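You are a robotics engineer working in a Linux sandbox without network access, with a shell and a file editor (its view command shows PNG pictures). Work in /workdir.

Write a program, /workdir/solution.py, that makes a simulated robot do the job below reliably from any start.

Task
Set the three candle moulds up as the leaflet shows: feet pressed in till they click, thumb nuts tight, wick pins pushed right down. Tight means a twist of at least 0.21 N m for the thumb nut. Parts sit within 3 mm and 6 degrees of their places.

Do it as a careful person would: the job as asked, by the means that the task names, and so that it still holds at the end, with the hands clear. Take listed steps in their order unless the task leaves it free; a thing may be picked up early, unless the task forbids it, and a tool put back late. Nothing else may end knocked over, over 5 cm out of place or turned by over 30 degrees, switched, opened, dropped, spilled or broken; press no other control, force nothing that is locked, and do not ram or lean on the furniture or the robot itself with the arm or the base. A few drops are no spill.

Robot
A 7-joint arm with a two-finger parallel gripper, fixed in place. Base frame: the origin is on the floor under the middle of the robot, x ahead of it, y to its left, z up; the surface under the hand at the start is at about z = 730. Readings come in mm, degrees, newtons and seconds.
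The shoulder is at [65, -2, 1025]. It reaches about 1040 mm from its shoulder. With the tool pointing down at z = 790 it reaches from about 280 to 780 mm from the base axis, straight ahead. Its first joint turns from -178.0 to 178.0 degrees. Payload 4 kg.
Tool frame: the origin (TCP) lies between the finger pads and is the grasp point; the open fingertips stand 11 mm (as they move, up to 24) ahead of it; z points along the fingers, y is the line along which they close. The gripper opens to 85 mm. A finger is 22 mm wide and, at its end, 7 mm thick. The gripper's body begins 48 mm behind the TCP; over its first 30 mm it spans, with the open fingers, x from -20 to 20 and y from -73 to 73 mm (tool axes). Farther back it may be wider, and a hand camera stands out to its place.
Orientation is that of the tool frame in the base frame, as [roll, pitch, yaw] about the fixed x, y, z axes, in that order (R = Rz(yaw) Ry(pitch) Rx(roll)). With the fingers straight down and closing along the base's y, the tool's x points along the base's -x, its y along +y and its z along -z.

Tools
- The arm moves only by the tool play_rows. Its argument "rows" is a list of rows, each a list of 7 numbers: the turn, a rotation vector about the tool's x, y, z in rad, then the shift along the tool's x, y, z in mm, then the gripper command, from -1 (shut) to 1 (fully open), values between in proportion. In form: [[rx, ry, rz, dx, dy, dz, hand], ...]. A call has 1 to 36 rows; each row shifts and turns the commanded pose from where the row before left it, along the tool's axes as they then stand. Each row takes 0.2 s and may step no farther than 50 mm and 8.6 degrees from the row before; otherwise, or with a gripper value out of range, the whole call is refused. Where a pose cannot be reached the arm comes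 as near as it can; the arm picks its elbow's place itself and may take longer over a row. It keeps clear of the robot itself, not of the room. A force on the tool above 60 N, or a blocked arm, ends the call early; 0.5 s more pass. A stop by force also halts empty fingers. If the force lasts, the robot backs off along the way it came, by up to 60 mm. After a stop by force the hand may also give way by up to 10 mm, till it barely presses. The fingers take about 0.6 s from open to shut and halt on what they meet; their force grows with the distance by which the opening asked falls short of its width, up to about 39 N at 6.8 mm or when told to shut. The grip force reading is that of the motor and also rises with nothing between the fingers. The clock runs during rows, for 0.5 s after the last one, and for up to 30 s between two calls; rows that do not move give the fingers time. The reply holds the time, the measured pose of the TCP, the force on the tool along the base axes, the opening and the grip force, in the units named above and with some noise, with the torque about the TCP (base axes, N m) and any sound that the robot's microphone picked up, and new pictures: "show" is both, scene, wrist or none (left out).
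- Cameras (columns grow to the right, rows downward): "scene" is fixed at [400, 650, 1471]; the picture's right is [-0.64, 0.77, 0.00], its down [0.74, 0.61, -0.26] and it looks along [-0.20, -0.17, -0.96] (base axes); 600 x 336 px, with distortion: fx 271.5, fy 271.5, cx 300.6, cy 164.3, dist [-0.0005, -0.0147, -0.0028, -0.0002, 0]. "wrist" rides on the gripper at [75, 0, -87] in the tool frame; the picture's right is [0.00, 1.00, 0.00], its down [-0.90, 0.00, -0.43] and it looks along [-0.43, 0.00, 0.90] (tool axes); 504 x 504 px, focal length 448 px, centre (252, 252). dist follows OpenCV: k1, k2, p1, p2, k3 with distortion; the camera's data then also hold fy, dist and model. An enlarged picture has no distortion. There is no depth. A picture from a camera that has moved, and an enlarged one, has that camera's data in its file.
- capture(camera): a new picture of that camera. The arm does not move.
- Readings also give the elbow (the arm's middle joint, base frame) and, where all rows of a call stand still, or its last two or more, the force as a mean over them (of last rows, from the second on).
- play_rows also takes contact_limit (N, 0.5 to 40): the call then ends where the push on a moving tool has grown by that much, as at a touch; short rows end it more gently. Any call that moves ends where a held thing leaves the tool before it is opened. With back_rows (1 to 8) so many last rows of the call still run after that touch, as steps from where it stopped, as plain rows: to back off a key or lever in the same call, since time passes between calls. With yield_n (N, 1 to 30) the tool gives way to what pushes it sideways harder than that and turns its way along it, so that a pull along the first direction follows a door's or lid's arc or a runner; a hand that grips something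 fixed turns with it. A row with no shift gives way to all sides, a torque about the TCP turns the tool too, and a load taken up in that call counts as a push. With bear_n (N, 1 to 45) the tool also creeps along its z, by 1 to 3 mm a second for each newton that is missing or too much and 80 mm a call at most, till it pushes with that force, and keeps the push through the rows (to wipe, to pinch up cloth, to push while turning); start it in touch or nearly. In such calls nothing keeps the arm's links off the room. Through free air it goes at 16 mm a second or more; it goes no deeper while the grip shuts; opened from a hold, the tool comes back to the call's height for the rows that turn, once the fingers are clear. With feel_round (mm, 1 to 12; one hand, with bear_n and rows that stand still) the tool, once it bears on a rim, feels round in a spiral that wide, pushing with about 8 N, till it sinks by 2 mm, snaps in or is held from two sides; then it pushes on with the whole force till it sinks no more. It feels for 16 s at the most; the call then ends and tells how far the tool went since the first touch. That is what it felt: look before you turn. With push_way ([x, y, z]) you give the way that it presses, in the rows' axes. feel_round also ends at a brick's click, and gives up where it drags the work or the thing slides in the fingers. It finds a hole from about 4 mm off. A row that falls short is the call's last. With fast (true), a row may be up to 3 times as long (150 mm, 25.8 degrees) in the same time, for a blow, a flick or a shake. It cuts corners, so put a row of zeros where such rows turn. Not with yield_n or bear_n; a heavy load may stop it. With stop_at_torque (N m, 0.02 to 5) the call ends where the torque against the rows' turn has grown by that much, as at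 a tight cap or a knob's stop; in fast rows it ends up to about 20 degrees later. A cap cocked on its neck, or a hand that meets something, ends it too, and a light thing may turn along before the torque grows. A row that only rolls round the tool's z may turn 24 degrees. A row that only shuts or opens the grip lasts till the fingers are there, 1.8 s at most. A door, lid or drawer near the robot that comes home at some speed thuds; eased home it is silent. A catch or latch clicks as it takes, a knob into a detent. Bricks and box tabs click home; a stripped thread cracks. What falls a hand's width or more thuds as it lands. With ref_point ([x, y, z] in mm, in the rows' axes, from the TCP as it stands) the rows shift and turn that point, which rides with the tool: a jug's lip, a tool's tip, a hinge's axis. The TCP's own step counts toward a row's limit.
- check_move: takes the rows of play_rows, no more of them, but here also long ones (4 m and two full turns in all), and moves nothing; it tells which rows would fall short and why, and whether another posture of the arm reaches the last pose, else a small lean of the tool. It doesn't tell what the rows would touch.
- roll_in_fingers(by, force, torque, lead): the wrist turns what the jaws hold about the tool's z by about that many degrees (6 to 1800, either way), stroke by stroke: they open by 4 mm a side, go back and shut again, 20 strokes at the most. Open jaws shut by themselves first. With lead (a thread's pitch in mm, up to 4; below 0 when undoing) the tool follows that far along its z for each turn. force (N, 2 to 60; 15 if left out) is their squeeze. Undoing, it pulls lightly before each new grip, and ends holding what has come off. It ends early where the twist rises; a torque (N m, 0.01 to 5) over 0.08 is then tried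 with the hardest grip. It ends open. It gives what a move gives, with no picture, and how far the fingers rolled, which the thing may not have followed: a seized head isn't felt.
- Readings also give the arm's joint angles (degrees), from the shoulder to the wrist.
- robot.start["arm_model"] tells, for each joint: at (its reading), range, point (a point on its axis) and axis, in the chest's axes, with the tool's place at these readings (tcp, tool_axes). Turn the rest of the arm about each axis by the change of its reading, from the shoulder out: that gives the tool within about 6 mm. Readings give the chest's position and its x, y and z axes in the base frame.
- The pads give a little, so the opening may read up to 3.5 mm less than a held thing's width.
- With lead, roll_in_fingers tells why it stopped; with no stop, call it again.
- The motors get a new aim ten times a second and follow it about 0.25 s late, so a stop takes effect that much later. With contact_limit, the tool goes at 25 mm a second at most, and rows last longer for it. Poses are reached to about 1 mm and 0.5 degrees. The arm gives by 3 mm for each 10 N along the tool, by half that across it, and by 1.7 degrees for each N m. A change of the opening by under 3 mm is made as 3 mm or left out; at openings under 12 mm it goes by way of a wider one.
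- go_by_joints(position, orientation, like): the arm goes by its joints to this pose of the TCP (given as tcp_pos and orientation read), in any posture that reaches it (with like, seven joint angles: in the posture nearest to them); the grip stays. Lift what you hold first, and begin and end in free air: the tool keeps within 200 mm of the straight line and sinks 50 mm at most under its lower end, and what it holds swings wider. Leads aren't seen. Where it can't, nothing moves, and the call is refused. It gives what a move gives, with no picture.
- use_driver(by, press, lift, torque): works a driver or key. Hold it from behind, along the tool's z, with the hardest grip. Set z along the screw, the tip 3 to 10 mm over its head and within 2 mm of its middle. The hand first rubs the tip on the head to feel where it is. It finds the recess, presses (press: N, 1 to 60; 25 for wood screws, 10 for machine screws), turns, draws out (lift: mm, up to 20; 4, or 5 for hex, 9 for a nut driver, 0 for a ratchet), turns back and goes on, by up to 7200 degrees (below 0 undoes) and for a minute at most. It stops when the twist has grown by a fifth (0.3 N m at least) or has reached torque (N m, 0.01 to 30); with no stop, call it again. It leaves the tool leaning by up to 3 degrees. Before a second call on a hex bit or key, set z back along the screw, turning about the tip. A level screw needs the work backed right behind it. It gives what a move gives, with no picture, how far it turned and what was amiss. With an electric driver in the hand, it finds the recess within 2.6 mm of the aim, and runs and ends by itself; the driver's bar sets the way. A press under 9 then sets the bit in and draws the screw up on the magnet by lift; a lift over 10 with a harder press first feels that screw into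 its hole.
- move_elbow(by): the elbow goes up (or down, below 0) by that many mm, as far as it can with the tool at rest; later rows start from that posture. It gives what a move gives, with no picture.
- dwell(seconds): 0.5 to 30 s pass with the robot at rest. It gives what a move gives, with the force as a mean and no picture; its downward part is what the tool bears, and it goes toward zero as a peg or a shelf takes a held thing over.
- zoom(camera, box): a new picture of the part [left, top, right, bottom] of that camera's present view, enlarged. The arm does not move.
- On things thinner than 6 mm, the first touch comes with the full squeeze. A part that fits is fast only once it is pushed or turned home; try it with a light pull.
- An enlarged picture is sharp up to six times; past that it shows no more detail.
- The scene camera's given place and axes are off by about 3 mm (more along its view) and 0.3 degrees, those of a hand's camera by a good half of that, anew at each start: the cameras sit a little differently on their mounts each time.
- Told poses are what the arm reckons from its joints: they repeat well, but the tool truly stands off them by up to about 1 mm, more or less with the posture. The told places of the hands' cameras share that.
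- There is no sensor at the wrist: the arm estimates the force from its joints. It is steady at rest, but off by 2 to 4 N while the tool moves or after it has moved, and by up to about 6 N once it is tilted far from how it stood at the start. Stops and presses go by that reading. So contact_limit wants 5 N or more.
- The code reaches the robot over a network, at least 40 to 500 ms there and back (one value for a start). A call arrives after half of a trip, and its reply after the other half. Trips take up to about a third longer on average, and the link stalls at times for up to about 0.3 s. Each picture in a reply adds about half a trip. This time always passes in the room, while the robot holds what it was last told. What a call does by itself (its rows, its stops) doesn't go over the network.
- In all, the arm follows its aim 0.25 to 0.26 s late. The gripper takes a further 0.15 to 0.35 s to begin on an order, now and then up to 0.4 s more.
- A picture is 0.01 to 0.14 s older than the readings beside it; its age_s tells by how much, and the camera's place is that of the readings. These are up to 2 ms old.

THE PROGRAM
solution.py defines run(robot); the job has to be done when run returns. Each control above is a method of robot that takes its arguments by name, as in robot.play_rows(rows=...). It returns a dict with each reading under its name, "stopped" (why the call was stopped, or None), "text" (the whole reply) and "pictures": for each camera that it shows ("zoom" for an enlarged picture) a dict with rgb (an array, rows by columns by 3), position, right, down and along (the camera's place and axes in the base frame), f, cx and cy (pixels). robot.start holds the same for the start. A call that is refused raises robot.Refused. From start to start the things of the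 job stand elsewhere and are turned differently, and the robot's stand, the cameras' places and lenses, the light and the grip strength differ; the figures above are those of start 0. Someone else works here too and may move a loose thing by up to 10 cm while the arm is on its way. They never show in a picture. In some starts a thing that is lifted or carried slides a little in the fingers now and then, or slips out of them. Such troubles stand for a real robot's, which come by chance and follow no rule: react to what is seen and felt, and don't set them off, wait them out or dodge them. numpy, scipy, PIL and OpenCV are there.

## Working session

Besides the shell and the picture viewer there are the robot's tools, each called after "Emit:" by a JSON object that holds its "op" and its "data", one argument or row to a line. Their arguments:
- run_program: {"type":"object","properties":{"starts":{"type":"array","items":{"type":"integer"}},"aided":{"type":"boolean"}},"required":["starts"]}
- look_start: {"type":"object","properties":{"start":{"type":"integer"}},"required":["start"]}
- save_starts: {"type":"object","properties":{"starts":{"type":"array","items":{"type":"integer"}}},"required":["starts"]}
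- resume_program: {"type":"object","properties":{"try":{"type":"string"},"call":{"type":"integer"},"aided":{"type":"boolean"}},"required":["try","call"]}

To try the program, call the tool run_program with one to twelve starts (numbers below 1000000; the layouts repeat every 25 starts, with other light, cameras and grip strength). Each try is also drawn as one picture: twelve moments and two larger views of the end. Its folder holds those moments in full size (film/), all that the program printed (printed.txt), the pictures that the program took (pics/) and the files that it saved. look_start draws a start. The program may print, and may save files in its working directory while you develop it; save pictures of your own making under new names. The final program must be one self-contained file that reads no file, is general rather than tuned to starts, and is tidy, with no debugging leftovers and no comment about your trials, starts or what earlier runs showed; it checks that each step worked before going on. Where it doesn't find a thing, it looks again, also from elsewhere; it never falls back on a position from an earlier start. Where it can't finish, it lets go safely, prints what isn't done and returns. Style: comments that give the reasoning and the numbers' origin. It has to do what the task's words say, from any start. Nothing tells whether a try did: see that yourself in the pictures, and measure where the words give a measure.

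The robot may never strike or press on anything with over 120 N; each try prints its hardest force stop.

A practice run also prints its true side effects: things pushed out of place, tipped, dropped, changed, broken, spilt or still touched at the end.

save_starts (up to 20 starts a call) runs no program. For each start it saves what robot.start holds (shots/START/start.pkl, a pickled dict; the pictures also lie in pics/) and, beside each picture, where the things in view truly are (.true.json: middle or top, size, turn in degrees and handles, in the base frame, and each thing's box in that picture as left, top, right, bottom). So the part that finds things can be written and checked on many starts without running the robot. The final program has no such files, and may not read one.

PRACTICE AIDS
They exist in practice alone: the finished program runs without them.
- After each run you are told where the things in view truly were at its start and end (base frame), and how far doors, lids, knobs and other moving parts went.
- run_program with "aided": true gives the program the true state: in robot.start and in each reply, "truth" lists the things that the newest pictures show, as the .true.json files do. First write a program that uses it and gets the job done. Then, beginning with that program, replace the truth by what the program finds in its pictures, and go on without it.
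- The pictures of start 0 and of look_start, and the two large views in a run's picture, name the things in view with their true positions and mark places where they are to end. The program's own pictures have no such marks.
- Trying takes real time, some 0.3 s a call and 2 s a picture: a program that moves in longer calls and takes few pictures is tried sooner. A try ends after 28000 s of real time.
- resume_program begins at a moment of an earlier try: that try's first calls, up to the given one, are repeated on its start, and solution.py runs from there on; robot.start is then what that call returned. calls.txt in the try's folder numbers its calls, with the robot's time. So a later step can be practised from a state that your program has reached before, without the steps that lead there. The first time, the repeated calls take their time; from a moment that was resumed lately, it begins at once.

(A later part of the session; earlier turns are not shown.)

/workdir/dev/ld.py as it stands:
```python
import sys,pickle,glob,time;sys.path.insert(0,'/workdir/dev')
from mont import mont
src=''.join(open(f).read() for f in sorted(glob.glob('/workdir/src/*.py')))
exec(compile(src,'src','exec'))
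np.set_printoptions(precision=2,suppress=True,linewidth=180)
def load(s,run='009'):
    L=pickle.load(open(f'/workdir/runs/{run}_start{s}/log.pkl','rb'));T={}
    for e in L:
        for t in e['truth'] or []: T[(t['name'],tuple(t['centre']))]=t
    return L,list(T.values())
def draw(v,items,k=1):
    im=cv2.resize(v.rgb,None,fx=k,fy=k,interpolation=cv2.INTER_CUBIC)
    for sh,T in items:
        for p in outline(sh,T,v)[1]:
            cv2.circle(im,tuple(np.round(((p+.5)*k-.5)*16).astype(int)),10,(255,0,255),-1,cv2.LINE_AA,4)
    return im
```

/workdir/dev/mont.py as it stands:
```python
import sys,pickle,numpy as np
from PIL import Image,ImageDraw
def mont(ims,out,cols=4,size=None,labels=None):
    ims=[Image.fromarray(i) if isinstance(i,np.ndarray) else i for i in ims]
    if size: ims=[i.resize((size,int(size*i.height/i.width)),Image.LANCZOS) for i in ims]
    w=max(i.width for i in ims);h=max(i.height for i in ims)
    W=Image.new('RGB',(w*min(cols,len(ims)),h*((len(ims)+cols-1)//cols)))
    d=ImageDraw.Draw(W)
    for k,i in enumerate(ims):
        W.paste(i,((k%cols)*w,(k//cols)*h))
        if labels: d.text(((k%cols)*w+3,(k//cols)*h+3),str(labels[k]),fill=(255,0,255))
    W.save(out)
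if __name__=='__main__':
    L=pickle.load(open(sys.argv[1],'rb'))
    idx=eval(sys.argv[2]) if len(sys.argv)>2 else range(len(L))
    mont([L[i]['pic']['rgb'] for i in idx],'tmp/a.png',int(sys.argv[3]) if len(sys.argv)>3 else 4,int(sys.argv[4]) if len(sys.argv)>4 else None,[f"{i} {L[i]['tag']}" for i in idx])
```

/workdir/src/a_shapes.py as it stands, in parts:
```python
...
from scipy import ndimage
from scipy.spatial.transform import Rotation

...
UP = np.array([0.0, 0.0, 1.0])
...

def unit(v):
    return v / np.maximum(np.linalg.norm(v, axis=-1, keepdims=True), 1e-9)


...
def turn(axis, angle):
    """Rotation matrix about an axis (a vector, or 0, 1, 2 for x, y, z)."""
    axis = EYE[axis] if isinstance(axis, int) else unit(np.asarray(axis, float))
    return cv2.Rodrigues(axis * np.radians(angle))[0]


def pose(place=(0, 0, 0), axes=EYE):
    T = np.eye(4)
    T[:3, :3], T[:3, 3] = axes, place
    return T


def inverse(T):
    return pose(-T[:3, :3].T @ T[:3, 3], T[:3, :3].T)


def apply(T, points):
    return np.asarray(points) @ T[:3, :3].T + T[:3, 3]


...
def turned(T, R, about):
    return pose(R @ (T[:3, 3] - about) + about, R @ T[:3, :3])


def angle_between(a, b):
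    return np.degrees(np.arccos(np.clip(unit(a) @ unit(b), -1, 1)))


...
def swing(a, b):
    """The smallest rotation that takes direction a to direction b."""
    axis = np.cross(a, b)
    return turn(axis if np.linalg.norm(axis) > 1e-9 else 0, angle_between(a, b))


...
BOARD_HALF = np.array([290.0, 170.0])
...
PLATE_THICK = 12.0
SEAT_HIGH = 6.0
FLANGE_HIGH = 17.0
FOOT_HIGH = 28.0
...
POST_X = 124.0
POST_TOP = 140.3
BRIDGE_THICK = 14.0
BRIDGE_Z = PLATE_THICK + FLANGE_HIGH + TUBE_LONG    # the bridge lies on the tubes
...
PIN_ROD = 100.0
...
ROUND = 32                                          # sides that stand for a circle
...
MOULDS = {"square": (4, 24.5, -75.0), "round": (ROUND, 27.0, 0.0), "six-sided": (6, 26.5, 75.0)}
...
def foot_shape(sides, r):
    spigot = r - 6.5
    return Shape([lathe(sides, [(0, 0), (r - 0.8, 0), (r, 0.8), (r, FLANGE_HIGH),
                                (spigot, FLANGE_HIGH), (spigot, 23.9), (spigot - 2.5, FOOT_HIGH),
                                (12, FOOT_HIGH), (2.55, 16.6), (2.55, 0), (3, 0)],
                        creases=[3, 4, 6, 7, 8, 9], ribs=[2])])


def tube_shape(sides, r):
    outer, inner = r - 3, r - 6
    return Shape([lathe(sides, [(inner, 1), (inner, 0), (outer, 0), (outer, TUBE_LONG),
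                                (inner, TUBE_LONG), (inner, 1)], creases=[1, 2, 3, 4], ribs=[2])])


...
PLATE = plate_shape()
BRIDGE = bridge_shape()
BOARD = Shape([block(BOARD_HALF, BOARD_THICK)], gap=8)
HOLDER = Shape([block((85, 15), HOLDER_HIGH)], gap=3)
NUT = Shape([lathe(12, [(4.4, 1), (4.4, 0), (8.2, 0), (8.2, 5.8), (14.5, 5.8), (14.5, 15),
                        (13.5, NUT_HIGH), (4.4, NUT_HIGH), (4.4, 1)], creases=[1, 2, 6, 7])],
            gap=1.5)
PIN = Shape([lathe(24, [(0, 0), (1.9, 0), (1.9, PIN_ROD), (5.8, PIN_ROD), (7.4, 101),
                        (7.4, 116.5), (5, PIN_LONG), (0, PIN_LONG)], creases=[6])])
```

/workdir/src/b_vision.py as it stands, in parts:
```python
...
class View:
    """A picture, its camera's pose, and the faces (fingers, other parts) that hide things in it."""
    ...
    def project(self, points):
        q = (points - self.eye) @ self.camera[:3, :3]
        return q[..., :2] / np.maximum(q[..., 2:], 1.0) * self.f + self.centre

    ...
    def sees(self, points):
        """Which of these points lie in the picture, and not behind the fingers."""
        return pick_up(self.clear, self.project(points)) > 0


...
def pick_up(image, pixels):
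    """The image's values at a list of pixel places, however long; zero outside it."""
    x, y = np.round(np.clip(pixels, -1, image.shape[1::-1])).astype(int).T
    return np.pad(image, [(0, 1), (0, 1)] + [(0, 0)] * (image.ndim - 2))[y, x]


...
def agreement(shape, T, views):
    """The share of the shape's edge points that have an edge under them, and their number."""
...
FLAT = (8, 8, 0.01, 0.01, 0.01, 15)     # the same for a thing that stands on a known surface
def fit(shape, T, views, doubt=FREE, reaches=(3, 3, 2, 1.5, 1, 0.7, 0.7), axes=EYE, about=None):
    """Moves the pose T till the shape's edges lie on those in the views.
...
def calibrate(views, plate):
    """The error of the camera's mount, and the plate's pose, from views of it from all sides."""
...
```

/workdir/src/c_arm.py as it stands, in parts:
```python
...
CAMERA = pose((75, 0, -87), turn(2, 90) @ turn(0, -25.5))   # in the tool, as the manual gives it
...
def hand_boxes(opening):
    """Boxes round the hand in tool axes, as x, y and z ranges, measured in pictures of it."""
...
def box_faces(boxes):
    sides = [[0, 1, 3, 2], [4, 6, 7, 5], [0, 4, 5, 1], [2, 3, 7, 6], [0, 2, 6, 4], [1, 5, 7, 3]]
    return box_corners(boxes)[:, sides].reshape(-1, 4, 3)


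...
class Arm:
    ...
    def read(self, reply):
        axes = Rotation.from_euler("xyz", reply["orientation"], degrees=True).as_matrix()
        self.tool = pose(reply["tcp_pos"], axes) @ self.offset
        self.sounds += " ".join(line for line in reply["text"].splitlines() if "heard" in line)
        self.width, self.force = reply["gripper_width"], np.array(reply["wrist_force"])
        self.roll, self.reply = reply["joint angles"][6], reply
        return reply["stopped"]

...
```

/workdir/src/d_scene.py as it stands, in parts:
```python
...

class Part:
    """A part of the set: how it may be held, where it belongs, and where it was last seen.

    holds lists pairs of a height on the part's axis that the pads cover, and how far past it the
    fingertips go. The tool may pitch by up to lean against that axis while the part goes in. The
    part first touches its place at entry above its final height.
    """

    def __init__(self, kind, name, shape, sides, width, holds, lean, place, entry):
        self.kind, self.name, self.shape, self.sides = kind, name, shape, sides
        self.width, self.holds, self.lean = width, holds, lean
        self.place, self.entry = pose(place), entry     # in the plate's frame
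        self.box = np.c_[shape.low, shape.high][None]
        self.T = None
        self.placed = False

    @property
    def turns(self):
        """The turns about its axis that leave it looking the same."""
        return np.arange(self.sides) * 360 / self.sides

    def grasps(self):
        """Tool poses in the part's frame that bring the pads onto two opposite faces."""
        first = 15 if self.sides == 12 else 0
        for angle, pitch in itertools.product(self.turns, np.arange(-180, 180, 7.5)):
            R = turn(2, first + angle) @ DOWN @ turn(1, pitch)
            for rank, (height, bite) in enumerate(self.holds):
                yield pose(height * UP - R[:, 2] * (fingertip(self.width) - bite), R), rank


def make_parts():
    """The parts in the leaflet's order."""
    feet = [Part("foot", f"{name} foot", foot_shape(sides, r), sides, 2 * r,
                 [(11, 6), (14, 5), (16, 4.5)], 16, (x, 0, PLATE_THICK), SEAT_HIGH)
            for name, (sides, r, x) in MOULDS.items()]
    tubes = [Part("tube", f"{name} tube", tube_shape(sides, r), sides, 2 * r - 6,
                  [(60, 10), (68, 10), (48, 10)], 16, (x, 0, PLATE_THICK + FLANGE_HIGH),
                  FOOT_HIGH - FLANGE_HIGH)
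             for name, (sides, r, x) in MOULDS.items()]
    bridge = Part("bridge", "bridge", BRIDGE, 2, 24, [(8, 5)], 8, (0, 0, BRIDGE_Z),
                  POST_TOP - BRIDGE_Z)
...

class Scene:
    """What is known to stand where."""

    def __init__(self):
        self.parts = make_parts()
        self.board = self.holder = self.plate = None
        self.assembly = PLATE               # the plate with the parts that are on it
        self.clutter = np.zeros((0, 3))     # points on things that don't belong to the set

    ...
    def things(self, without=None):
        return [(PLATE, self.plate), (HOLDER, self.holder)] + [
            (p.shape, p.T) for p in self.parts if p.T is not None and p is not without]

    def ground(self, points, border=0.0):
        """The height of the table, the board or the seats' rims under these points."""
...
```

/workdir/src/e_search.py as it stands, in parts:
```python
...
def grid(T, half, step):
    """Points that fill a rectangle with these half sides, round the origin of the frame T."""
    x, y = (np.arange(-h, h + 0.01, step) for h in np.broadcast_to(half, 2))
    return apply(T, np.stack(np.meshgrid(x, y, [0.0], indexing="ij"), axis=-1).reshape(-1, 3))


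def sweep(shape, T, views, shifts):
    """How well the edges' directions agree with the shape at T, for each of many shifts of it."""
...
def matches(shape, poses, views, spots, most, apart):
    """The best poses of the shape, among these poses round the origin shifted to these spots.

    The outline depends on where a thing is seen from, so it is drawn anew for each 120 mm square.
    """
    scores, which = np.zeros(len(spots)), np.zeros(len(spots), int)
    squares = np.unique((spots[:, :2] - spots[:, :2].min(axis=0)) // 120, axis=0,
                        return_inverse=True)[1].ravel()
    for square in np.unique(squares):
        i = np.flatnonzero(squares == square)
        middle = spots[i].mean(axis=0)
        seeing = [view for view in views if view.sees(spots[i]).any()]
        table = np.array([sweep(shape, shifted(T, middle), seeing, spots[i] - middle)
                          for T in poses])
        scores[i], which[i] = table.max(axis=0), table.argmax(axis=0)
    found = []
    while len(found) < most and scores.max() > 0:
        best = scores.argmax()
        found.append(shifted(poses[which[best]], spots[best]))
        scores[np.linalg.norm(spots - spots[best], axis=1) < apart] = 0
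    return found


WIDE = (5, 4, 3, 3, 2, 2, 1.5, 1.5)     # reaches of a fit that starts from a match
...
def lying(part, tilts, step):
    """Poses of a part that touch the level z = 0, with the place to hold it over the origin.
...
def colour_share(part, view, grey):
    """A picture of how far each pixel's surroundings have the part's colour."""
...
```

```bash
cd /workdir && python - <<'E'
s=open('src/d_scene.py').read()
a=s.index('class Part:'); b=s.index('class Scene:')
s=s[:a]+'''class Part:
    """A part of the set: how it looks, how it may be held, and where it belongs and was last seen.

    tint is its colour against the board's grey (see View.tint); bare metal has none. holds lists
    pairs of a height on its axis that the pads cover, and how far past it the fingertips go. The
    tool may pitch by up to lean against that axis while the part goes in. The part first touches
    its place, which is given in the plate's frame, at entry above its final height.
    """

    def __init__(self, name, shape, sides, width, tint, holds, lean, place, entry):
        self.name, self.shape, self.sides, self.width = name, shape, sides, width
        self.kind = name.split()[-1]
        self.tint = tint and np.array(tint)
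        self.holds, self.lean, self.place, self.entry = holds, lean, pose(place), entry
        self.box = np.c_[shape.low, shape.high][None]
        self.T = None
        self.placed = False

    @property
    def turns(self):
        """The turns about its axis that leave it looking the same."""
        return np.arange(0, 360, 360 / min(self.sides, 24))


def make_parts():
    """The parts in the leaflet's order."""
    red, blue, green = (0.9, -0.15), (-0.45, 0.45), (-0.55, -0.5)
    feet = [Part(f"{name} foot", foot_shape(sides, r), sides, 2 * r, tint,
                 [(11, 6), (14, 5), (16, 4.5)], 16, (x, 0, PLATE_THICK), SEAT_HIGH)
            for (name, (sides, r, x)), tint in zip(MOULDS.items(), (red, blue, green))]
    tubes = [Part(f"{name} tube", tube_shape(sides, r), sides, 2 * r - 6, None,
                  [(60, 10), (68, 10), (48, 10)], 16, (x, 0, PLATE_THICK + FLANGE_HIGH),
                  FOOT_HIGH - FLANGE_HIGH)
             for name, (sides, r, x) in MOULDS.items()]
    bridge = Part("bridge", BRIDGE, 2, 24, (0.12, -0.2), [(8, 5)], 8, (0, 0, BRIDGE_Z),
                  POST_TOP - BRIDGE_Z)
    top = BRIDGE_Z + BRIDGE_THICK
    nuts = [Part("thumb nut", NUT, 12, 29, (0.1, -0.45), [(10, 6.5), (11, 5)], 0, (x, 0, top),
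                 POST_TOP - top) for x in (-POST_X, POST_X)]
    pins = [Part("wick pin", PIN, ROUND, 14.8, (0.2, -0.2), [(111, 7), (113, 6)], 23,
                 (x, 0, top - PIN_ROD), PIN_ROD) for _, _, x in MOULDS.values()]
    return feet + tubes + [bridge] + nuts + pins


'''+s[b:]
open('src/d_scene.py','w').write(s)
s=open('src/e_search.py').read()
s+='''

def has_colour(part, points, views, grey):
    """For each point, the mean share of the part's colour round it in the views that see it."""
    seen = np.array([view.sees(points) for view in views])
    shares = [pick_up(colour_share(part, view, grey), view.project(points)) for view in views]
    return (seen * shares).sum(axis=0) / np.maximum(seen.sum(axis=0), 1)


def facing(views, point):
    return [view for view in views if view.sees(point[None])[0]]


def find_part(part, views, scene, spots):
    """The likeliest pose of a part on these spots of the table or the board, and its merit."""
    shape, hold = part.shape, part.holds[0][0] * UP
    spots = np.c_[spots[:, :2], scene.ground(spots)]
    taken = np.concatenate([apply(T, other.cloud) for other, T in scene.things(part)
                            if part.kind != "pin" or other is PIN] + [np.zeros((1, 3))])
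    spots = spots[cKDTree(taken[:, :2]).query(spots[:, :2])[0] > part.width / 3]
    if part.tint is not None:
        spots = spots[np.maximum(*(has_colour(part, spots + height, views, scene.grey)
                                   for height in (hold, part.width / 2 * UP))) > 0.3]
    if not len(spots):
        return None, 0

    def judged(T):
        near = facing(views, apply(T, hold))
        if not near:
            return 0, T
        T = fit(shape, T, near, reaches=WIDE)
        share, count = agreement(shape, T, near)
        cloud = apply(T, shape.cloud)
        floating = abs((cloud[:, 2] - scene.ground(cloud)).min())
        print("     ", apply(T, shape.middle), round(angle_between(T[:3, 2], UP)), round(share, 2), count, round(floating, 1), has_colour(part, cloud, near, scene.grey).mean().round(2)) if DEBUG else 0
        return share * count / (count + 30) - max(floating - 2.5, 0) / 30, T

    usual = list(lying(part, (0, 90) if part.kind in ("tube", "pin") else (0,), 7))
    fits = sorted(map(judged, matches(shape, usual, views, spots, 5, part.width / 2)),
                  key=lambda pair: -pair[0])
    print("      --") if DEBUG else 0
    for _, T in fits[:2]:
        if max(merit for merit, _ in fits) < 0.8:
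            near = spots[np.linalg.norm((spots - apply(T, hold))[:, :2], axis=1) < 25]
            for tilts in ((15,), (30, 45), (75, 90), (180,)):
                fits += map(judged, matches(shape, list(lying(part, tilts, 9)), views, near, 1, 0))
    merit, T = max(fits, key=lambda pair: pair[0], default=(0, None))
    return T, merit
DEBUG=0
'''
open('src/e_search.py','w').write(s)
s=open('src/a_shapes.py').read()
s=s.replace("from scipy.spatial.transform","from scipy.spatial import cKDTree\nfrom scipy.spatial.transform")
open('src/a_shapes.py','w').write(s)
E
cat >> dev/ld.py <<'E'
def mk(e):
    v=View(e['pic']); tool=v.told@inverse(CAMERA); v.hand=v.cover=apply(tool,box_faces(hand_boxes(e['w'])[:8])); return v
def base(s):
    L,T=load(s); t=[t for t in T if t['name']=='mould base plate'][0]
    P=pose([*t['centre'][:2],739],turn(2,t['yaw']))
    vs=[mk(e) for e in L if e['tag'] in('survey','cal')]
    P=fit(PLATE,P,vs,doubt=(8,8,3,.01,.01,5)); m,P=calibrate(vs,P)
    sc=Scene(); sc.plate=P; vs=vs[:8]
    sc.board=fit(BOARD,P@pose([0,-30,-9]),vs,FLAT,WIDE); sc.holder=sc.board@pose([0,134,9])
    g=grid(sc.board@pose(9*UP),BOARD_HALF-10,10)
    sc.grey=np.median(np.concatenate([pick_up(v.tint,v.project(g))[v.sees(g)] for v in vs]),axis=0)
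    return sc,vs,T
def tname(t): return t['name'].replace('mould ','').replace('wick bridge','bridge')
E
cat > tmp/s5.py <<'E'
exec(open('dev/ld.py').read())
DEBUG=int(sys.argv[2])
for s in eval(sys.argv[1]):
    sc,vs,TT=base(s); print('==',s,sc.grey,np.round(agreement(BOARD,sc.board,vs),2))
    spots=grid(sc.board@pose([0,40,0]),(440,260),4)
    for p in sorted(sc.parts,key=lambda p:p.kind=='tube'):
        t0=time.time(); p.T,m=find_part(p,vs,sc,spots)
        c=apply(p.T,p.shape.middle) if p.T is not None else np.zeros(3)
        t=min([t for t in TT if tname(t)==p.name],key=lambda t:np.linalg.norm(c-t['centre']))
        e=np.linalg.norm(c-t['centre']); tl=angle_between(p.T[:3,2],UP) if p.T is not None else 0
        print(f"  {p.name:15s} m {m:.2f} err {e:.1f} tilt {tl:.0f}/{t['tilt']} {time.time()-t0:.1f}s",'<<<<<<' if e>2.5 or abs(min(tl,180-tl if p.kind in('tube','bridge') else 999)-t['tilt'])>4 else '')
    pickle.dump(([p.T for p in sc.parts],),open(f'tmp/found{s}.pkl','wb'))
E
python tmp/s5.py "[2]" 1
```

```text
== 2 [-0.07  0.05] [  0.71 611.  ]
      [441.81 556.37 753.43] 0 0.89 1311 0.2 0.83
      [646.07 -72.33 743.77] 14 0.16 364 7.4 0.2
      [582.96 -70.1  744.55] 3 0.18 711 1.1 0.05
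      [448.15 531.09 750.46] 8 0.13 1028 6.5 0.43
      [624.99 -44.84 738.4 ] 10 0.13 368 9.9 0.07
      --
  square foot     m 0.87 err 0.8 tilt 0/0 0.5s 
      [442.93 651.36 753.52] 0 0.87 1353 0.4 0.83
      --
  round foot      m 0.85 err 0.8 tilt 0/0 0.2s 
      [359.95 642.42 753.6 ] 0 0.9 875 0.6 0.81
      [685.02 -52.89 737.76] 3 0.19 353 7.9 0.18
      [533.57 -45.56 747.79] 8 0.19 697 0.0 0.08
      [710.65 -53.61 746.5 ] 16 0.19 324 5.1 0.16
      [392.45 633.68 753.72] 2 0.15 1223 0.4 0.3
      --
  six-sided foot  m 0.87 err 0.8 tilt 0/0 0.3s 
      [347.6  369.48 746.01] 0 1.0 935 0.2 0.88
      [347.61 386.99 745.9 ] 0 0.74 938 0.3 0.83
      [346.99 352.28 757.28] 2 0.71 764 8.4 0.8
      [347.62 400.19 745.84] 0 0.7 937 0.2 0.79
      [346.98 338.78 757.84] 2 0.66 944 9.2 0.77
      --
  bridge          m 0.97 err 0.7 tilt 0/0 5.2s 
      [257.59 214.72 746.23] 7 0.79 318 1.8 0.74
      [241.64 465.99 737.24] 12 0.49 456 8.0 0.59
      [558.09 810.27 737.69] 12 0.16 388 1.9 0.72
      [718.59 737.85 739.43] 18 0.38 156 0.8 0.98
      [530.01 730.42 735.29] 14 0.21 468 4.6 0.85
      --
      [257.63 214.75 746.22] 7 0.83 319 1.8 0.74
      [257.73 214.62 746.54] 8 0.81 318 1.6 0.74
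      [260.68 212.4  748.62] 75 0.31 238 5.4 0.84
      [256.21 214.1  752.28] 168 0.3 289 3.9 0.73
      [717.49 732.4  741.  ] 17 0.3 162 0.9 0.94
      [720.55 738.26 738.09] 37 0.34 155 3.4 0.98
      [713.92 726.66 746.36] 87 0.36 154 1.3 0.93
      [719.75 732.03 740.48] 164 0.33 144 0.7 0.92
  thumb nut       m 0.76 err 2.0 tilt 7/0 0.6s <<<<<<
      [241.59 465.98 737.15] 12 0.48 456 8.2 0.6
      [558.09 810.27 737.69] 12 0.16 388 1.9 0.72
      [718.59 737.85 739.43] 18 0.38 156 0.8 0.98
      [530.01 730.42 735.29] 14 0.21 468 4.6 0.85
      [547.2  779.04 742.09] 6 0.17 449 3.2 0.57
      --
      [717.49 732.4  741.  ] 17 0.3 162 0.9 0.94
      [720.55 738.26 738.09] 37 0.34 155 3.4 0.98
      [713.92 726.66 746.36] 87 0.36 154 1.3 0.93
      [719.75 732.03 740.48] 164 0.33 144 0.7 0.92
      [241.66 466.31 737.36] 13 0.47 456 7.8 0.6
      [241.03 465.82 741.62] 45 0.83 436 0.3 0.73
      [236.03 464.58 745.25] 78 0.39 317 0.1 0.68
      [236.61 466.39 739.92] 175 0.32 410 7.2 0.58
  thumb nut       m 0.78 err 1.1 tilt 45/45 0.7s 
      [577.28 715.63 739.4 ] 86 0.35 437 4.3 0.06
      [583.65 717.09 737.96] 87 0.4 431 2.7 0.07
      [592.65 715.9  741.19] 95 0.38 419 0.6 0.05
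      [606.31 710.68 736.45] 85 0.41 430 1.0 0.08
      [594.88 716.02 736.83] 91 0.39 422 1.5 0.09
      --
      [561.34 713.35 784.68] 17 0.19 325 2.7 0.34
      [607.98 705.6  769.65] 43 0.25 333 3.1 0.05
      [589.88 716.22 736.58] 81 0.33 448 2.6 0.06
      [537.81 730.29 788.87] 179 0.24 318 1.7 0.19
      [520.71 720.56 787.96] 17 0.16 333 0.6 0.41
      [574.91 707.37 775.31] 43 0.35 399 2.5 0.09
      [577.28 715.63 739.4 ] 86 0.35 437 4.3 0.06
      [520.48 723.44 792.21] 177 0.26 336 1.6 0.07
  wick pin        m 0.38 err 292.3 tilt 85/1 11.8s <<<<<<
      [577.28 715.63 739.4 ] 86 0.35 437 4.3 0.06
      [583.65 717.09 737.96] 87 0.4 431 2.7 0.07
      [592.65 715.9  741.19] 95 0.38 419 0.6 0.05
      [570.77 714.46 736.77] 89 0.34 439 0.0 0.05
      [358.97 291.58 743.93] 89 0.41 593 1.5 0.63
      --
      [336.04 261.07 799.98] 15 0.24 199 3.1 0.78
      [336.25 283.36 774.03] 42 0.36 450 8.9 0.54
      [358.97 291.58 743.93] 89 0.41 593 1.5 0.63
      [353.03 240.05 795.71] 178 0.25 400 3.9 0.78
      [520.71 720.56 787.96] 17 0.16 333 0.6 0.41
      [574.91 707.37 775.31] 43 0.35 399 2.5 0.09
      [577.28 715.63 739.4 ] 86 0.35 437 4.3 0.06
      [520.48 723.44 792.21] 177 0.26 336 1.6 0.07
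  wick pin        m 0.39 err 203.4 tilt 89/1 12.5s <<<<<<
      [577.28 715.63 739.4 ] 86 0.35 437 4.3 0.06
      [583.65 717.09 737.96] 87 0.4 431 2.7 0.07
      [592.65 715.9  741.19] 95 0.38 419 0.6 0.05
      [570.77 714.46 736.77] 89 0.34 439 0.0 0.05
      [555.66 715.9  735.05] 90 0.3 452 2.6 0.03
      --
      [520.71 720.56 787.96] 17 0.16 333 0.6 0.41
      [574.91 707.37 775.31] 43 0.35 399 2.5 0.09
      [577.28 715.63 739.4 ] 86 0.35 437 4.3 0.06
      [520.48 723.44 792.21] 177 0.26 336 1.6 0.07
      [520.71 720.56 787.96] 17 0.16 333 0.6 0.41
      [574.91 707.37 775.31] 43 0.35 399 2.5 0.09
      [577.28 715.63 739.4 ] 86 0.35 437 4.3 0.06
      [520.48 723.44 792.21] 177 0.26 336 1.6 0.07
  wick pin        m 0.37 err 295.0 tilt 87/1 11.8s <<<<<<
      [339.33  16.24 751.61] 90 0.86 320 0.3 0.96
      [557.59 736.43 749.26] 89 0.35 665 3.3 0.1
      [538.49 -19.59 751.09] 96 0.43 430 4.9 0.92
      [539.61 -19.22 755.5 ] 84 0.46 430 1.1 0.92
      [420.5  167.27 779.43] 1 0.32 1137 0.1 1.0
      --
      [337.89  19.67 778.45] 26 0.55 262 1.9 1.0
      [338.05  19.15 778.21] 28 0.48 262 1.7 1.0
      [339.33  16.24 751.62] 90 0.86 320 0.3 0.96
      [345.2   -1.23 774.87] 176 0.4 331 3.3 0.99
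      [541.79  -9.86 780.32] 13 0.33 533 6.0 0.96
      [533.46 -17.45 778.88] 45 0.27 642 0.7 0.93
      [539.61 -19.22 755.5 ] 84 0.46 430 1.1 0.92
      [524.18 -27.54 771.55] 177 0.25 566 0.1 0.92
  square tube     m 0.79 err 1.2 tilt 90/90 15.9s 
      [418.44 168.11 779.12] 0 0.83 981 0.1 1.0
      [558.88 737.49 750.98] 85 0.31 567 6.3 0.04
      [255.94 308.6  778.7 ] 1 0.42 427 0.6 1.0
      [538.52 -19.79 749.8 ] 84 0.55 348 8.4 0.91
      [538.7  -19.7  749.83] 96 0.56 349 8.4 0.91
      --
  round tube      m 0.81 err 1.1 tilt 0/0 10.9s 
      [256.5  308.47 778.68] 0 0.85 574 0.4 1.0
      [557.33 744.09 749.57] 87 0.38 765 6.2 0.03
      [418.69 168.27 779.28] 0 0.42 1335 0.1 1.0
      [546.55 -19.5  754.81] 84 0.46 574 3.1 0.93
      [546.51 -19.56 754.43] 96 0.46 574 3.6 0.93
      --
  six-sided tube  m 0.81 err 0.8 tilt 0/0 12.2s 
```

```bash
cd /workdir && python - <<'E'
s=open('src/e_search.py').read()
a=s.index('def has_colour(')
s=s[:a]+'''def has_colour(part, points, views, grey):
    """For each point, the mean share of the part's colour round it in the views that see it."""
    seen = np.array([view.sees(points) for view in views])
    shares = [pick_up(colour_share(part, view, grey), view.project(points)) for view in views]
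    return (seen * shares).sum(axis=0) / np.maximum(seen.sum(axis=0), 1)


def measure(part, T, views, scene, reaches=WIDE):
    """Fits a loose part from the guess T. Returns the merit of the fit, and the pose.

    A right fit scores 0.6 to 0.95, a wrong one under 0.5. The pose has to rest on something. A
    slight tilt is hard to tell from none, so the part counts as upright unless that fits worse.
    """
    shape = part.shape
    views = [view for view in views if view.sees(apply(T, [part.hold]))[0]]
    if not views:
        return 0, T

    def merit(T):
        share, count = agreement(shape, T, views)
        cloud = apply(T, shape.cloud)
        floating = abs((cloud[:, 2] - scene.ground(cloud)).min())
        return share * count / (count + 20) - max(floating - 2.5, 0) / 30

    T = fit(shape, T, views, reaches=reaches)
    if part.kind in ("tube", "bridge") and T[2, 2] < 0:     # these have no top or bottom
        T = turned(T, turn(T[:3, 0], 180), apply(T, shape.middle))
    best = merit(T), T
    if angle_between(T[:3, 2], UP) < 10 and part.kind != "pin":
        level = turned(T, swing(T[:3, 2], UP), apply(T, shape.middle))
        level[2, 3] = scene.ground(level[None, :3, 3])[0]
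        level = fit(shape, level, views, FLAT, reaches[-4:])
        if merit(level) > best[0] - 0.06:
            best = max(merit(level), best[0]), level
    return best


def find_part(part, views, scene, spots):
    """Looks for a part on these spots of the table or the board. Returns as measure does."""
    spots = np.c_[spots[:, :2], scene.ground(spots)]
    taken = [apply(T, shape.cloud) for shape, T in scene.things(part) if shape is not HOLDER]
    spots = spots[cKDTree(np.concatenate(taken)[:, :2]).query(spots[:, :2])[0] > part.width / 3]

    def tried(tilts, spots, most):
        poses = list(lying(part, tilts, 8))
        if part.tint is not None:
            held = spots + apply(poses[0], part.hold)
            spots = spots[has_colour(part, held, views, scene.grey) > 0.3]
        return [measure(part, T, views, scene)
                for T in matches(part.shape, poses, views, spots, most, part.width / 2)]

    # Most parts stand upright. The other ways to lie are tried only while there is no good fit.
    fits = tried([0], spots, 4)
    if max(fits, key=first, default=[0])[0] < 0.75 and part.kind in ("tube", "pin"):
        fits += tried([90], spots, 4)
    for _, T in sorted(fits, key=first)[-2:]:
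        near = spots[np.linalg.norm((spots - apply(T, part.hold))[:, :2], axis=1) < 25]
        for tilts in ([15], [30, 45], [75, 90], [180]):
            if max(fits, key=first)[0] < 0.75:
                fits += tried(tilts, near, 1)
    if DEBUG: print("     ", [(round(m, 2), apply(T, part.shape.middle).round().astype(int).tolist(), round(angle_between(T[:3, 2], UP))) for m, T in sorted(fits, key=first)[::-1][:5]])
    return max(fits, key=first, default=(0, None))
DEBUG=0
'''
s=s.replace("shape, hold = part.shape, part.holds[0][0] * UP\n    coarse","shape, hold = part.shape, part.hold\n    coarse")
s=s.replace('''    scores, which = np.zeros(len(spots)), np.zeros(len(spots), int)
''','''    if not len(spots):
        return []
    scores, which = np.zeros(len(spots)), np.zeros(len(spots), int)
''')
open('src/e_search.py','w').write(s)
s=open('src/d_scene.py').read()
s=s.replace("        self.box = np.c_","        self.hold = holds[0][0] * UP\n        self.box = np.c_")
open('src/d_scene.py','w').write(s)
s=open('src/a_shapes.py').read()
s=s.replace("def unit(v):","def first(items):\n    return items[0]\n\n\ndef unit(v):")
open('src/a_shapes.py','w').write(s)
s=open('tmp/s5.py').read()
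s=s.replace("p.T,m=find_part","m,p.T=find_part").replace("    spots=grid","    for v in vs: v.cover=np.r_[v.hand,apply(sc.holder,HOLDER.faces)]\n    spots=grid")
open('tmp/s5.py','w').write(s)
E
(python tmp/s5.py "[0,1,2,4,5,9]" 0 > tmp/o1.txt &  python tmp/s5.py "[14,16,17,18,20,22]" 0 > tmp/o2.txt; wait); cat tmp/o1.txt tmp/o2.txt | awk '/==|<<</ {print; next} {printf "%s/%s/%s ", $(NF-5), $(NF-3), $NF} /six-sided tube/ {print ""}'
```

```text
== 0 [-0.05  0.03] [  0.82 605.  ]
0.82/1.0/0.3s 0.87/0.8/0.2s 0.82/1.6/0.2s 0.98/0.9/6.0s   thumb nut       m 0.80 err 1.9 tilt 7/0 0.3s <<<<<<
0.78/0.9/0.2s 0.78/1.7/0.3s 0.73/2.0/7.7s 0.71/2.0/6.6s 0.84/1.0/2.5s 0.88/1.0/0.7s 0.85/1.0/1.7s 
== 1 [-0.05  0.02] [  0.82 605.  ]
0.84/0.2/0.4s 0.91/0.2/0.1s 0.86/0.7/0.2s 0.97/0.6/5.9s 0.82/0.4/0.2s 0.81/0.3/0.2s 0.77/1.4/0.2s   wick pin        m 0.70 err 2.8 tilt 2/1 6.1s <<<<<<
0.74/2.2/6.3s 0.79/0.7/16.0s 0.82/0.7/0.7s 0.75/1.1/13.2s 
== 2 [-0.07  0.05] [  0.71 611.  ]
0.88/0.7/0.4s 0.86/0.6/0.1s 0.89/0.5/0.2s 0.98/0.7/5.2s 0.77/1.2/0.6s 0.80/1.1/0.4s 0.82/1.8/0.2s 0.80/1.2/0.2s 0.74/1.7/6.7s 0.81/1.2/13.0s 0.81/1.1/0.7s 0.82/0.7/1.6s 
== 4 [-0.03 -0.01] [  0.78 616.  ]
0.89/2.2/0.4s 0.87/2.0/0.1s 0.84/2.3/0.3s 0.97/2.2/5.1s   thumb nut       m 0.79 err 3.1 tilt 6/0 0.2s <<<<<<
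  thumb nut       m 0.77 err 2.7 tilt 7/0 0.2s <<<<<<
0.82/1.4/0.3s 0.77/1.9/0.2s 0.74/1.9/6.2s   square tube     m 0.45 err 160.6 tilt 84/17 14.0s <<<<<<
0.78/1.8/0.6s 0.90/1.7/1.6s 
== 5 [-0.07  0.06] [  0.82 597.  ]
0.81/1.6/1.0s 0.90/1.7/0.1s 0.86/1.2/0.2s 0.97/1.3/5.6s 0.85/0.9/0.2s 0.80/1.0/0.2s   wick pin        m 0.77 err 2.6 tilt 1/1 0.2s <<<<<<
0.69/1.9/6.8s   wick pin        m 0.73 err 2.7 tilt 2/1 7.2s <<<<<<
0.73/1.9/14.8s 0.79/1.2/0.6s 0.83/1.1/1.7s 
== 9 [-0.03  0.02] [  0.76 600.  ]
0.83/2.0/0.4s 0.84/2.1/0.2s 0.88/2.5/0.2s 0.97/2.3/5.7s   thumb nut       m 0.74 err 3.4 tilt 6/0 0.9s <<<<<<
  thumb nut       m 0.70 err 3.5 tilt 5/0 0.8s <<<<<<
0.81/1.8/0.3s   wick pin        m 0.71 err 2.8 tilt 2/1 7.5s <<<<<<
  wick pin        m 0.70 err 2.6 tilt 1/1 7.4s <<<<<<
0.81/2.3/2.8s   round tube      m 0.50 err 4.2 tilt 87/90 11.3s <<<<<<
0.80/1.9/1.8s 
== 14 [-0.06  0.05] [  0.81 620.  ]
0.81/0.8/0.4s 0.87/0.8/0.1s 0.83/0.8/0.3s 0.98/0.9/5.5s 0.83/1.0/0.2s   thumb nut       m 0.68 err 0.9 tilt 39/43 0.7s <<<<<<
0.83/1.2/0.3s 0.78/1.3/0.3s 0.70/1.4/7.3s 0.86/1.0/2.6s 0.86/1.0/0.7s 0.87/1.7/11.9s 
== 16 [-0.06  0.05] [  0.84 626.  ]
0.82/0.7/0.3s 0.87/0.8/0.1s 0.88/0.7/0.2s 0.97/0.8/5.1s 0.82/0.5/0.2s 0.78/1.4/0.6s 0.82/1.3/0.2s 0.75/1.7/0.2s   wick pin        m 0.69 err 3.3 tilt 2/1 6.4s <<<<<<
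  square tube     m 0.48 err 149.6 tilt 84/16 15.6s <<<<<<
0.87/0.8/0.6s 0.74/0.9/13.7s 
== 17 [-0.04  0.03] [  0.82 605.  ]
0.83/1.0/0.4s 0.89/0.8/0.1s 0.87/0.8/0.2s 0.97/1.1/5.2s 0.82/1.1/0.2s 0.76/1.3/0.2s 0.82/0.9/0.2s 0.79/1.1/0.2s   wick pin        m 0.36 err 109.6 tilt 88/1 5.2s <<<<<<
0.84/1.3/2.3s 0.87/1.3/0.6s   six-sided tube  m 0.50 err 312.3 tilt 0/76 11.4s <<<<<<
== 18 [-0.04  0.03] [  0.64 634.  ]
0.71/1.0/2.3s 0.86/1.0/0.2s 0.82/1.2/0.3s 0.96/0.9/5.5s 0.79/1.0/0.3s 0.76/0.7/0.2s 0.79/1.6/0.2s 0.72/1.9/7.4s 0.71/2.4/7.3s   square tube     m 0.55 err 3.8 tilt 0/0 16.4s <<<<<<
0.80/1.0/0.6s 0.80/0.5/11.8s 
== 20 [-0.03  0.03] [  0.74 611.  ]
0.83/0.5/0.4s 0.85/0.3/0.1s 0.87/0.3/0.2s 0.98/0.3/5.3s   thumb nut       m 0.78 err 0.6 tilt 6/0 0.2s <<<<<<
  thumb nut       m 0.78 err 1.9 tilt 7/0 0.2s <<<<<<
0.80/1.0/0.2s 0.74/1.6/6.7s   wick pin        m 0.69 err 2.5 tilt 1/1 6.2s <<<<<<
0.86/0.1/3.0s 0.73/0.5/11.5s 0.82/0.8/10.9s 
== 22 [-0.05  0.04] [  0.78 626.  ]
0.83/1.0/0.3s 0.86/0.7/0.3s 0.79/1.1/0.8s 0.98/0.9/5.4s 0.86/0.6/0.2s   thumb nut       m 0.77 err 1.8 tilt 37/41 0.6s <<<<<<
0.83/1.4/0.3s 0.78/1.9/0.2s   wick pin        m 0.68 err 2.9 tilt 2/1 6.1s <<<<<<
0.82/0.8/2.5s 0.81/0.8/0.6s   six-sided tube  m 0.54 err 316.9 tilt 84/14 12.8s <<<<<<
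```

```bash
cd /workdir && cat > tmp/s6.py <<'E'
exec(open('dev/ld.py').read())
ims=[];lab=[]
for s,name,k in ((4,'square tube',0),(16,'square tube',0),(17,'six-sided tube',0),(22,'six-sided tube',0),(9,'round tube',0),(18,'square tube',0)):
    sc,vs,TT=base(s); t=[t for t in TT if tname(t)==name][k]; c=np.array(t['centre']); n=0
    for i,v in enumerate(vs):
        if v.sees(c[None])[0] and n<4:
            p=v.project(c); im=cv2.getRectSubPix(v.rgb,(150,150),tuple(map(float,p))); ims.append(cv2.resize(im,None,fx=1.7,fy=1.7,interpolation=cv2.INTER_CUBIC)); lab.append(f'{s} {name} v{i}'); n+=1
mont(ims,'tmp/a.png',5,None,lab)
E
python tmp/s6.py
```

```text
(no output)
```

View /workdir/tmp/a.png

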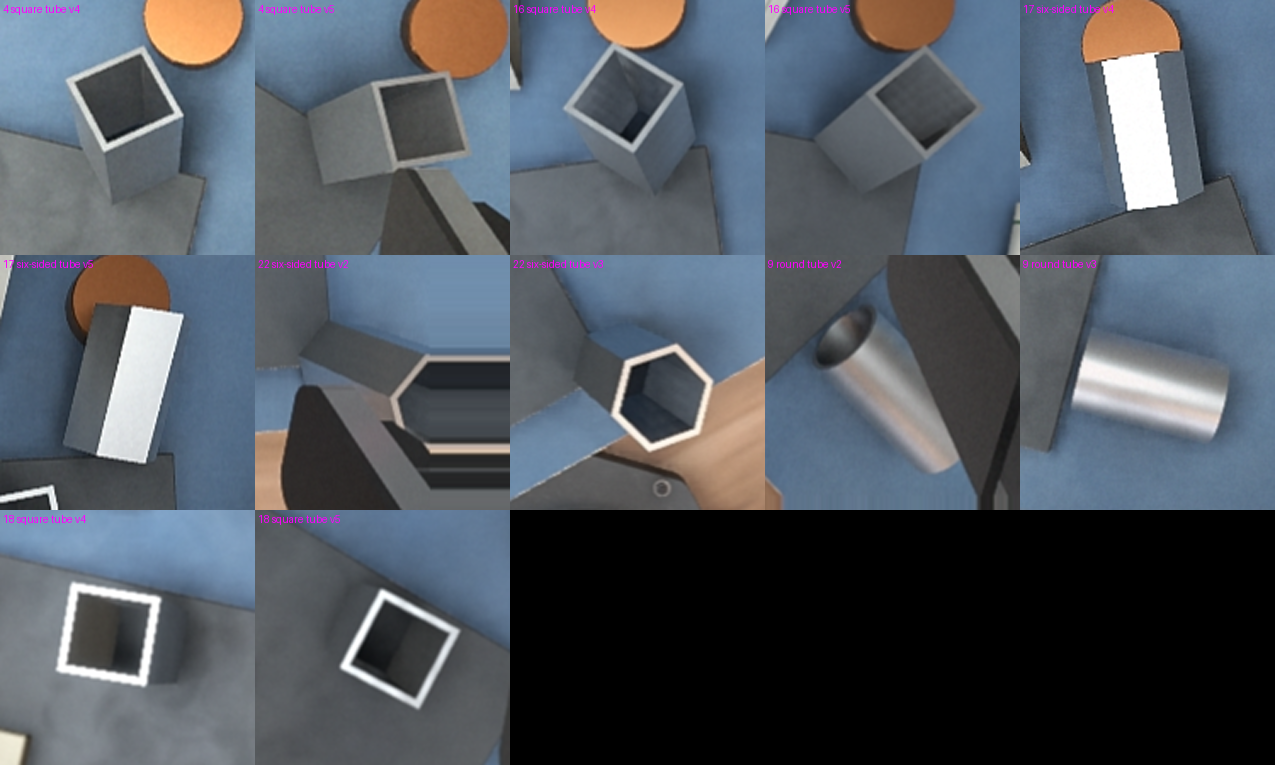

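```bash
cd /workdir && cat > tmp/s7.py <<'E'
exec(open('dev/ld.py').read())
for s,name in ((4,'square tube'),(16,'square tube'),(17,'six-sided tube'),(22,'six-sided tube'),(9,'round tube'),(18,'square tube')):
    sc,vs,TT=base(s); t=[t for t in TT if tname(t)==name][0]; c=np.array(t['centre'])
    for p,T in zip(sc.parts,pickle.load(open(f'tmp/found{s}.pkl','rb'))[0]): p.T=T
    p=[p for p in sc.parts if p.name==name][0]
    spots=grid(sc.board@pose([0,40,0]),(440,260),4);spots=np.c_[spots[:, :2], sc.ground(spots)]
    taken = [apply(T, shape.cloud) for shape, T in sc.things(p)]
    spots = spots[cKDTree(np.concatenate(taken)[:, :2]).query(spots[:, :2])[0] > p.width / 3]
    spots=spots[has_colour(p,spots+40*UP,vs,sc.grey)>.3]
    for tilts in ([0],[90]):
        M=matches(p.shape,list(lying(p,tilts,8)),vs,spots,8,40)
        print(s,name,tilts,len(spots),[(int(np.linalg.norm((apply(T,p.shape.middle)-c)[:2])),round(float(sweep(p.shape,T,vs,np.zeros((1,3)))[0]),2),round(float(measure(p,T,vs,sc)[0]),2)) for T in M])
E
python tmp/s7.py
```

```text
4 square tube [0] 21552 [(283, 0.25, 0.35), (354, 0.23, 0.34), (9, 0.23, 0.28), (333, 0.14, 0.38), (244, 0.15, 0.39), (361, 0.11, 0.35), (434, 0.12, 0.22), (192, 0.16, 0.27)]
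4 square tube [90] 21552 [(159, 0.29, 0.44), (456, 0.18, 0.38), (333, 0.16, 0.35), (210, 0.16, 0.38), (285, 0.24, 0.41), (309, 0.13, 0.24), (670, 0.22, 0.24), (224, 0.21, 0.34)]
16 square tube [0] 21454 [(258, 0.25, 0.21), (228, 0.22, 0.21), (10, 0.21, 0.28), (429, 0.12, 0.24), (206, 0.17, 0.35), (131, 0.18, 0.34), (337, 0.12, 0.26), (362, 0.1, 0.08)]
16 square tube [90] 21454 [(148, 0.29, 0.3), (422, 0.11, -0.15), (384, 0.15, 0.38), (337, 0.16, 0.17), (455, 0.12, 0.1), (145, 0.25, 0.41), (152, 0.22, 0.36), (639, 0.24, 0.43)]
17 six-sided tube [0] 20765 [(312, 0.33, 0.5), (112, 0.18, 0.25), (146, 0.09, 0.26), (356, 0.13, 0.29), (670, 0.16, 0.32), (263, 0.1, 0.19), (459, 0.09, 0.25), (411, 0.1, 0.25)]
17 six-sided tube [90] 20765 [(156, 0.26, 0.47), (4, 0.25, 0.36), (157, 0.22, 0.34), (642, 0.21, 0.25), (244, 0.21, 0.33), (445, 0.19, 0.36), (387, 0.16, -0.04), (441, 0.08, -0.17)]
22 six-sided tube [0] 21138 [(10, 0.3, 0.28), (244, 0.3, 0.39), (245, 0.2, 0.25), (309, 0.13, 0.2), (554, 0.12, 0.2), (591, 0.12, 0.25), (652, 0.11, 0.24), (776, 0.14, 0.27)]
22 six-sided tube [90] 21138 [(317, 0.25, 0.54), (446, 0.21, -0.15), (547, 0.22, 0.38), (748, 0.21, 0.32), (304, 0.23, 0.41), (381, 0.2, 0.31), (294, 0.06, -0.01), (548, 0.21, 0.36)]
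9 round tube [0] 20942 [(195, 0.45, 0.45), (323, 0.24, 0.2), (35, 0.14, 0.18), (450, 0.14, 0.23), (236, 0.1, 0.19), (600, 0.13, 0.22), (45, 0.13, 0.11), (325, 0.1, 0.19)]
9 round tube [90] 20942 [(2, 0.27, 0.5), (61, 0.3, 0.49), (248, 0.27, 0.34), (499, 0.26, 0.29), (70, 0.11, 0.15), (333, 0.16, 0.33), (239, 0.27, 0.33), (233, 0.14, 0.09)]
18 square tube [0] 21384 [(3, 0.38, 0.55), (227, 0.3, 0.3), (43, 0.19, 0.32), (127, 0.16, 0.25), (231, 0.14, 0.4), (265, 0.17, 0.22), (272, 0.15, 0.24), (260, 0.14, 0.19)]
18 square tube [90] 21384 [(379, 0.17, 0.38), (199, 0.26, 0.44), (380, 0.22, 0.38), (129, 0.24, 0.28), (617, 0.24, 0.23), (384, 0.16, 0.23), (199, 0.24, 0.43), (299, 0.22, 0.33)]
```

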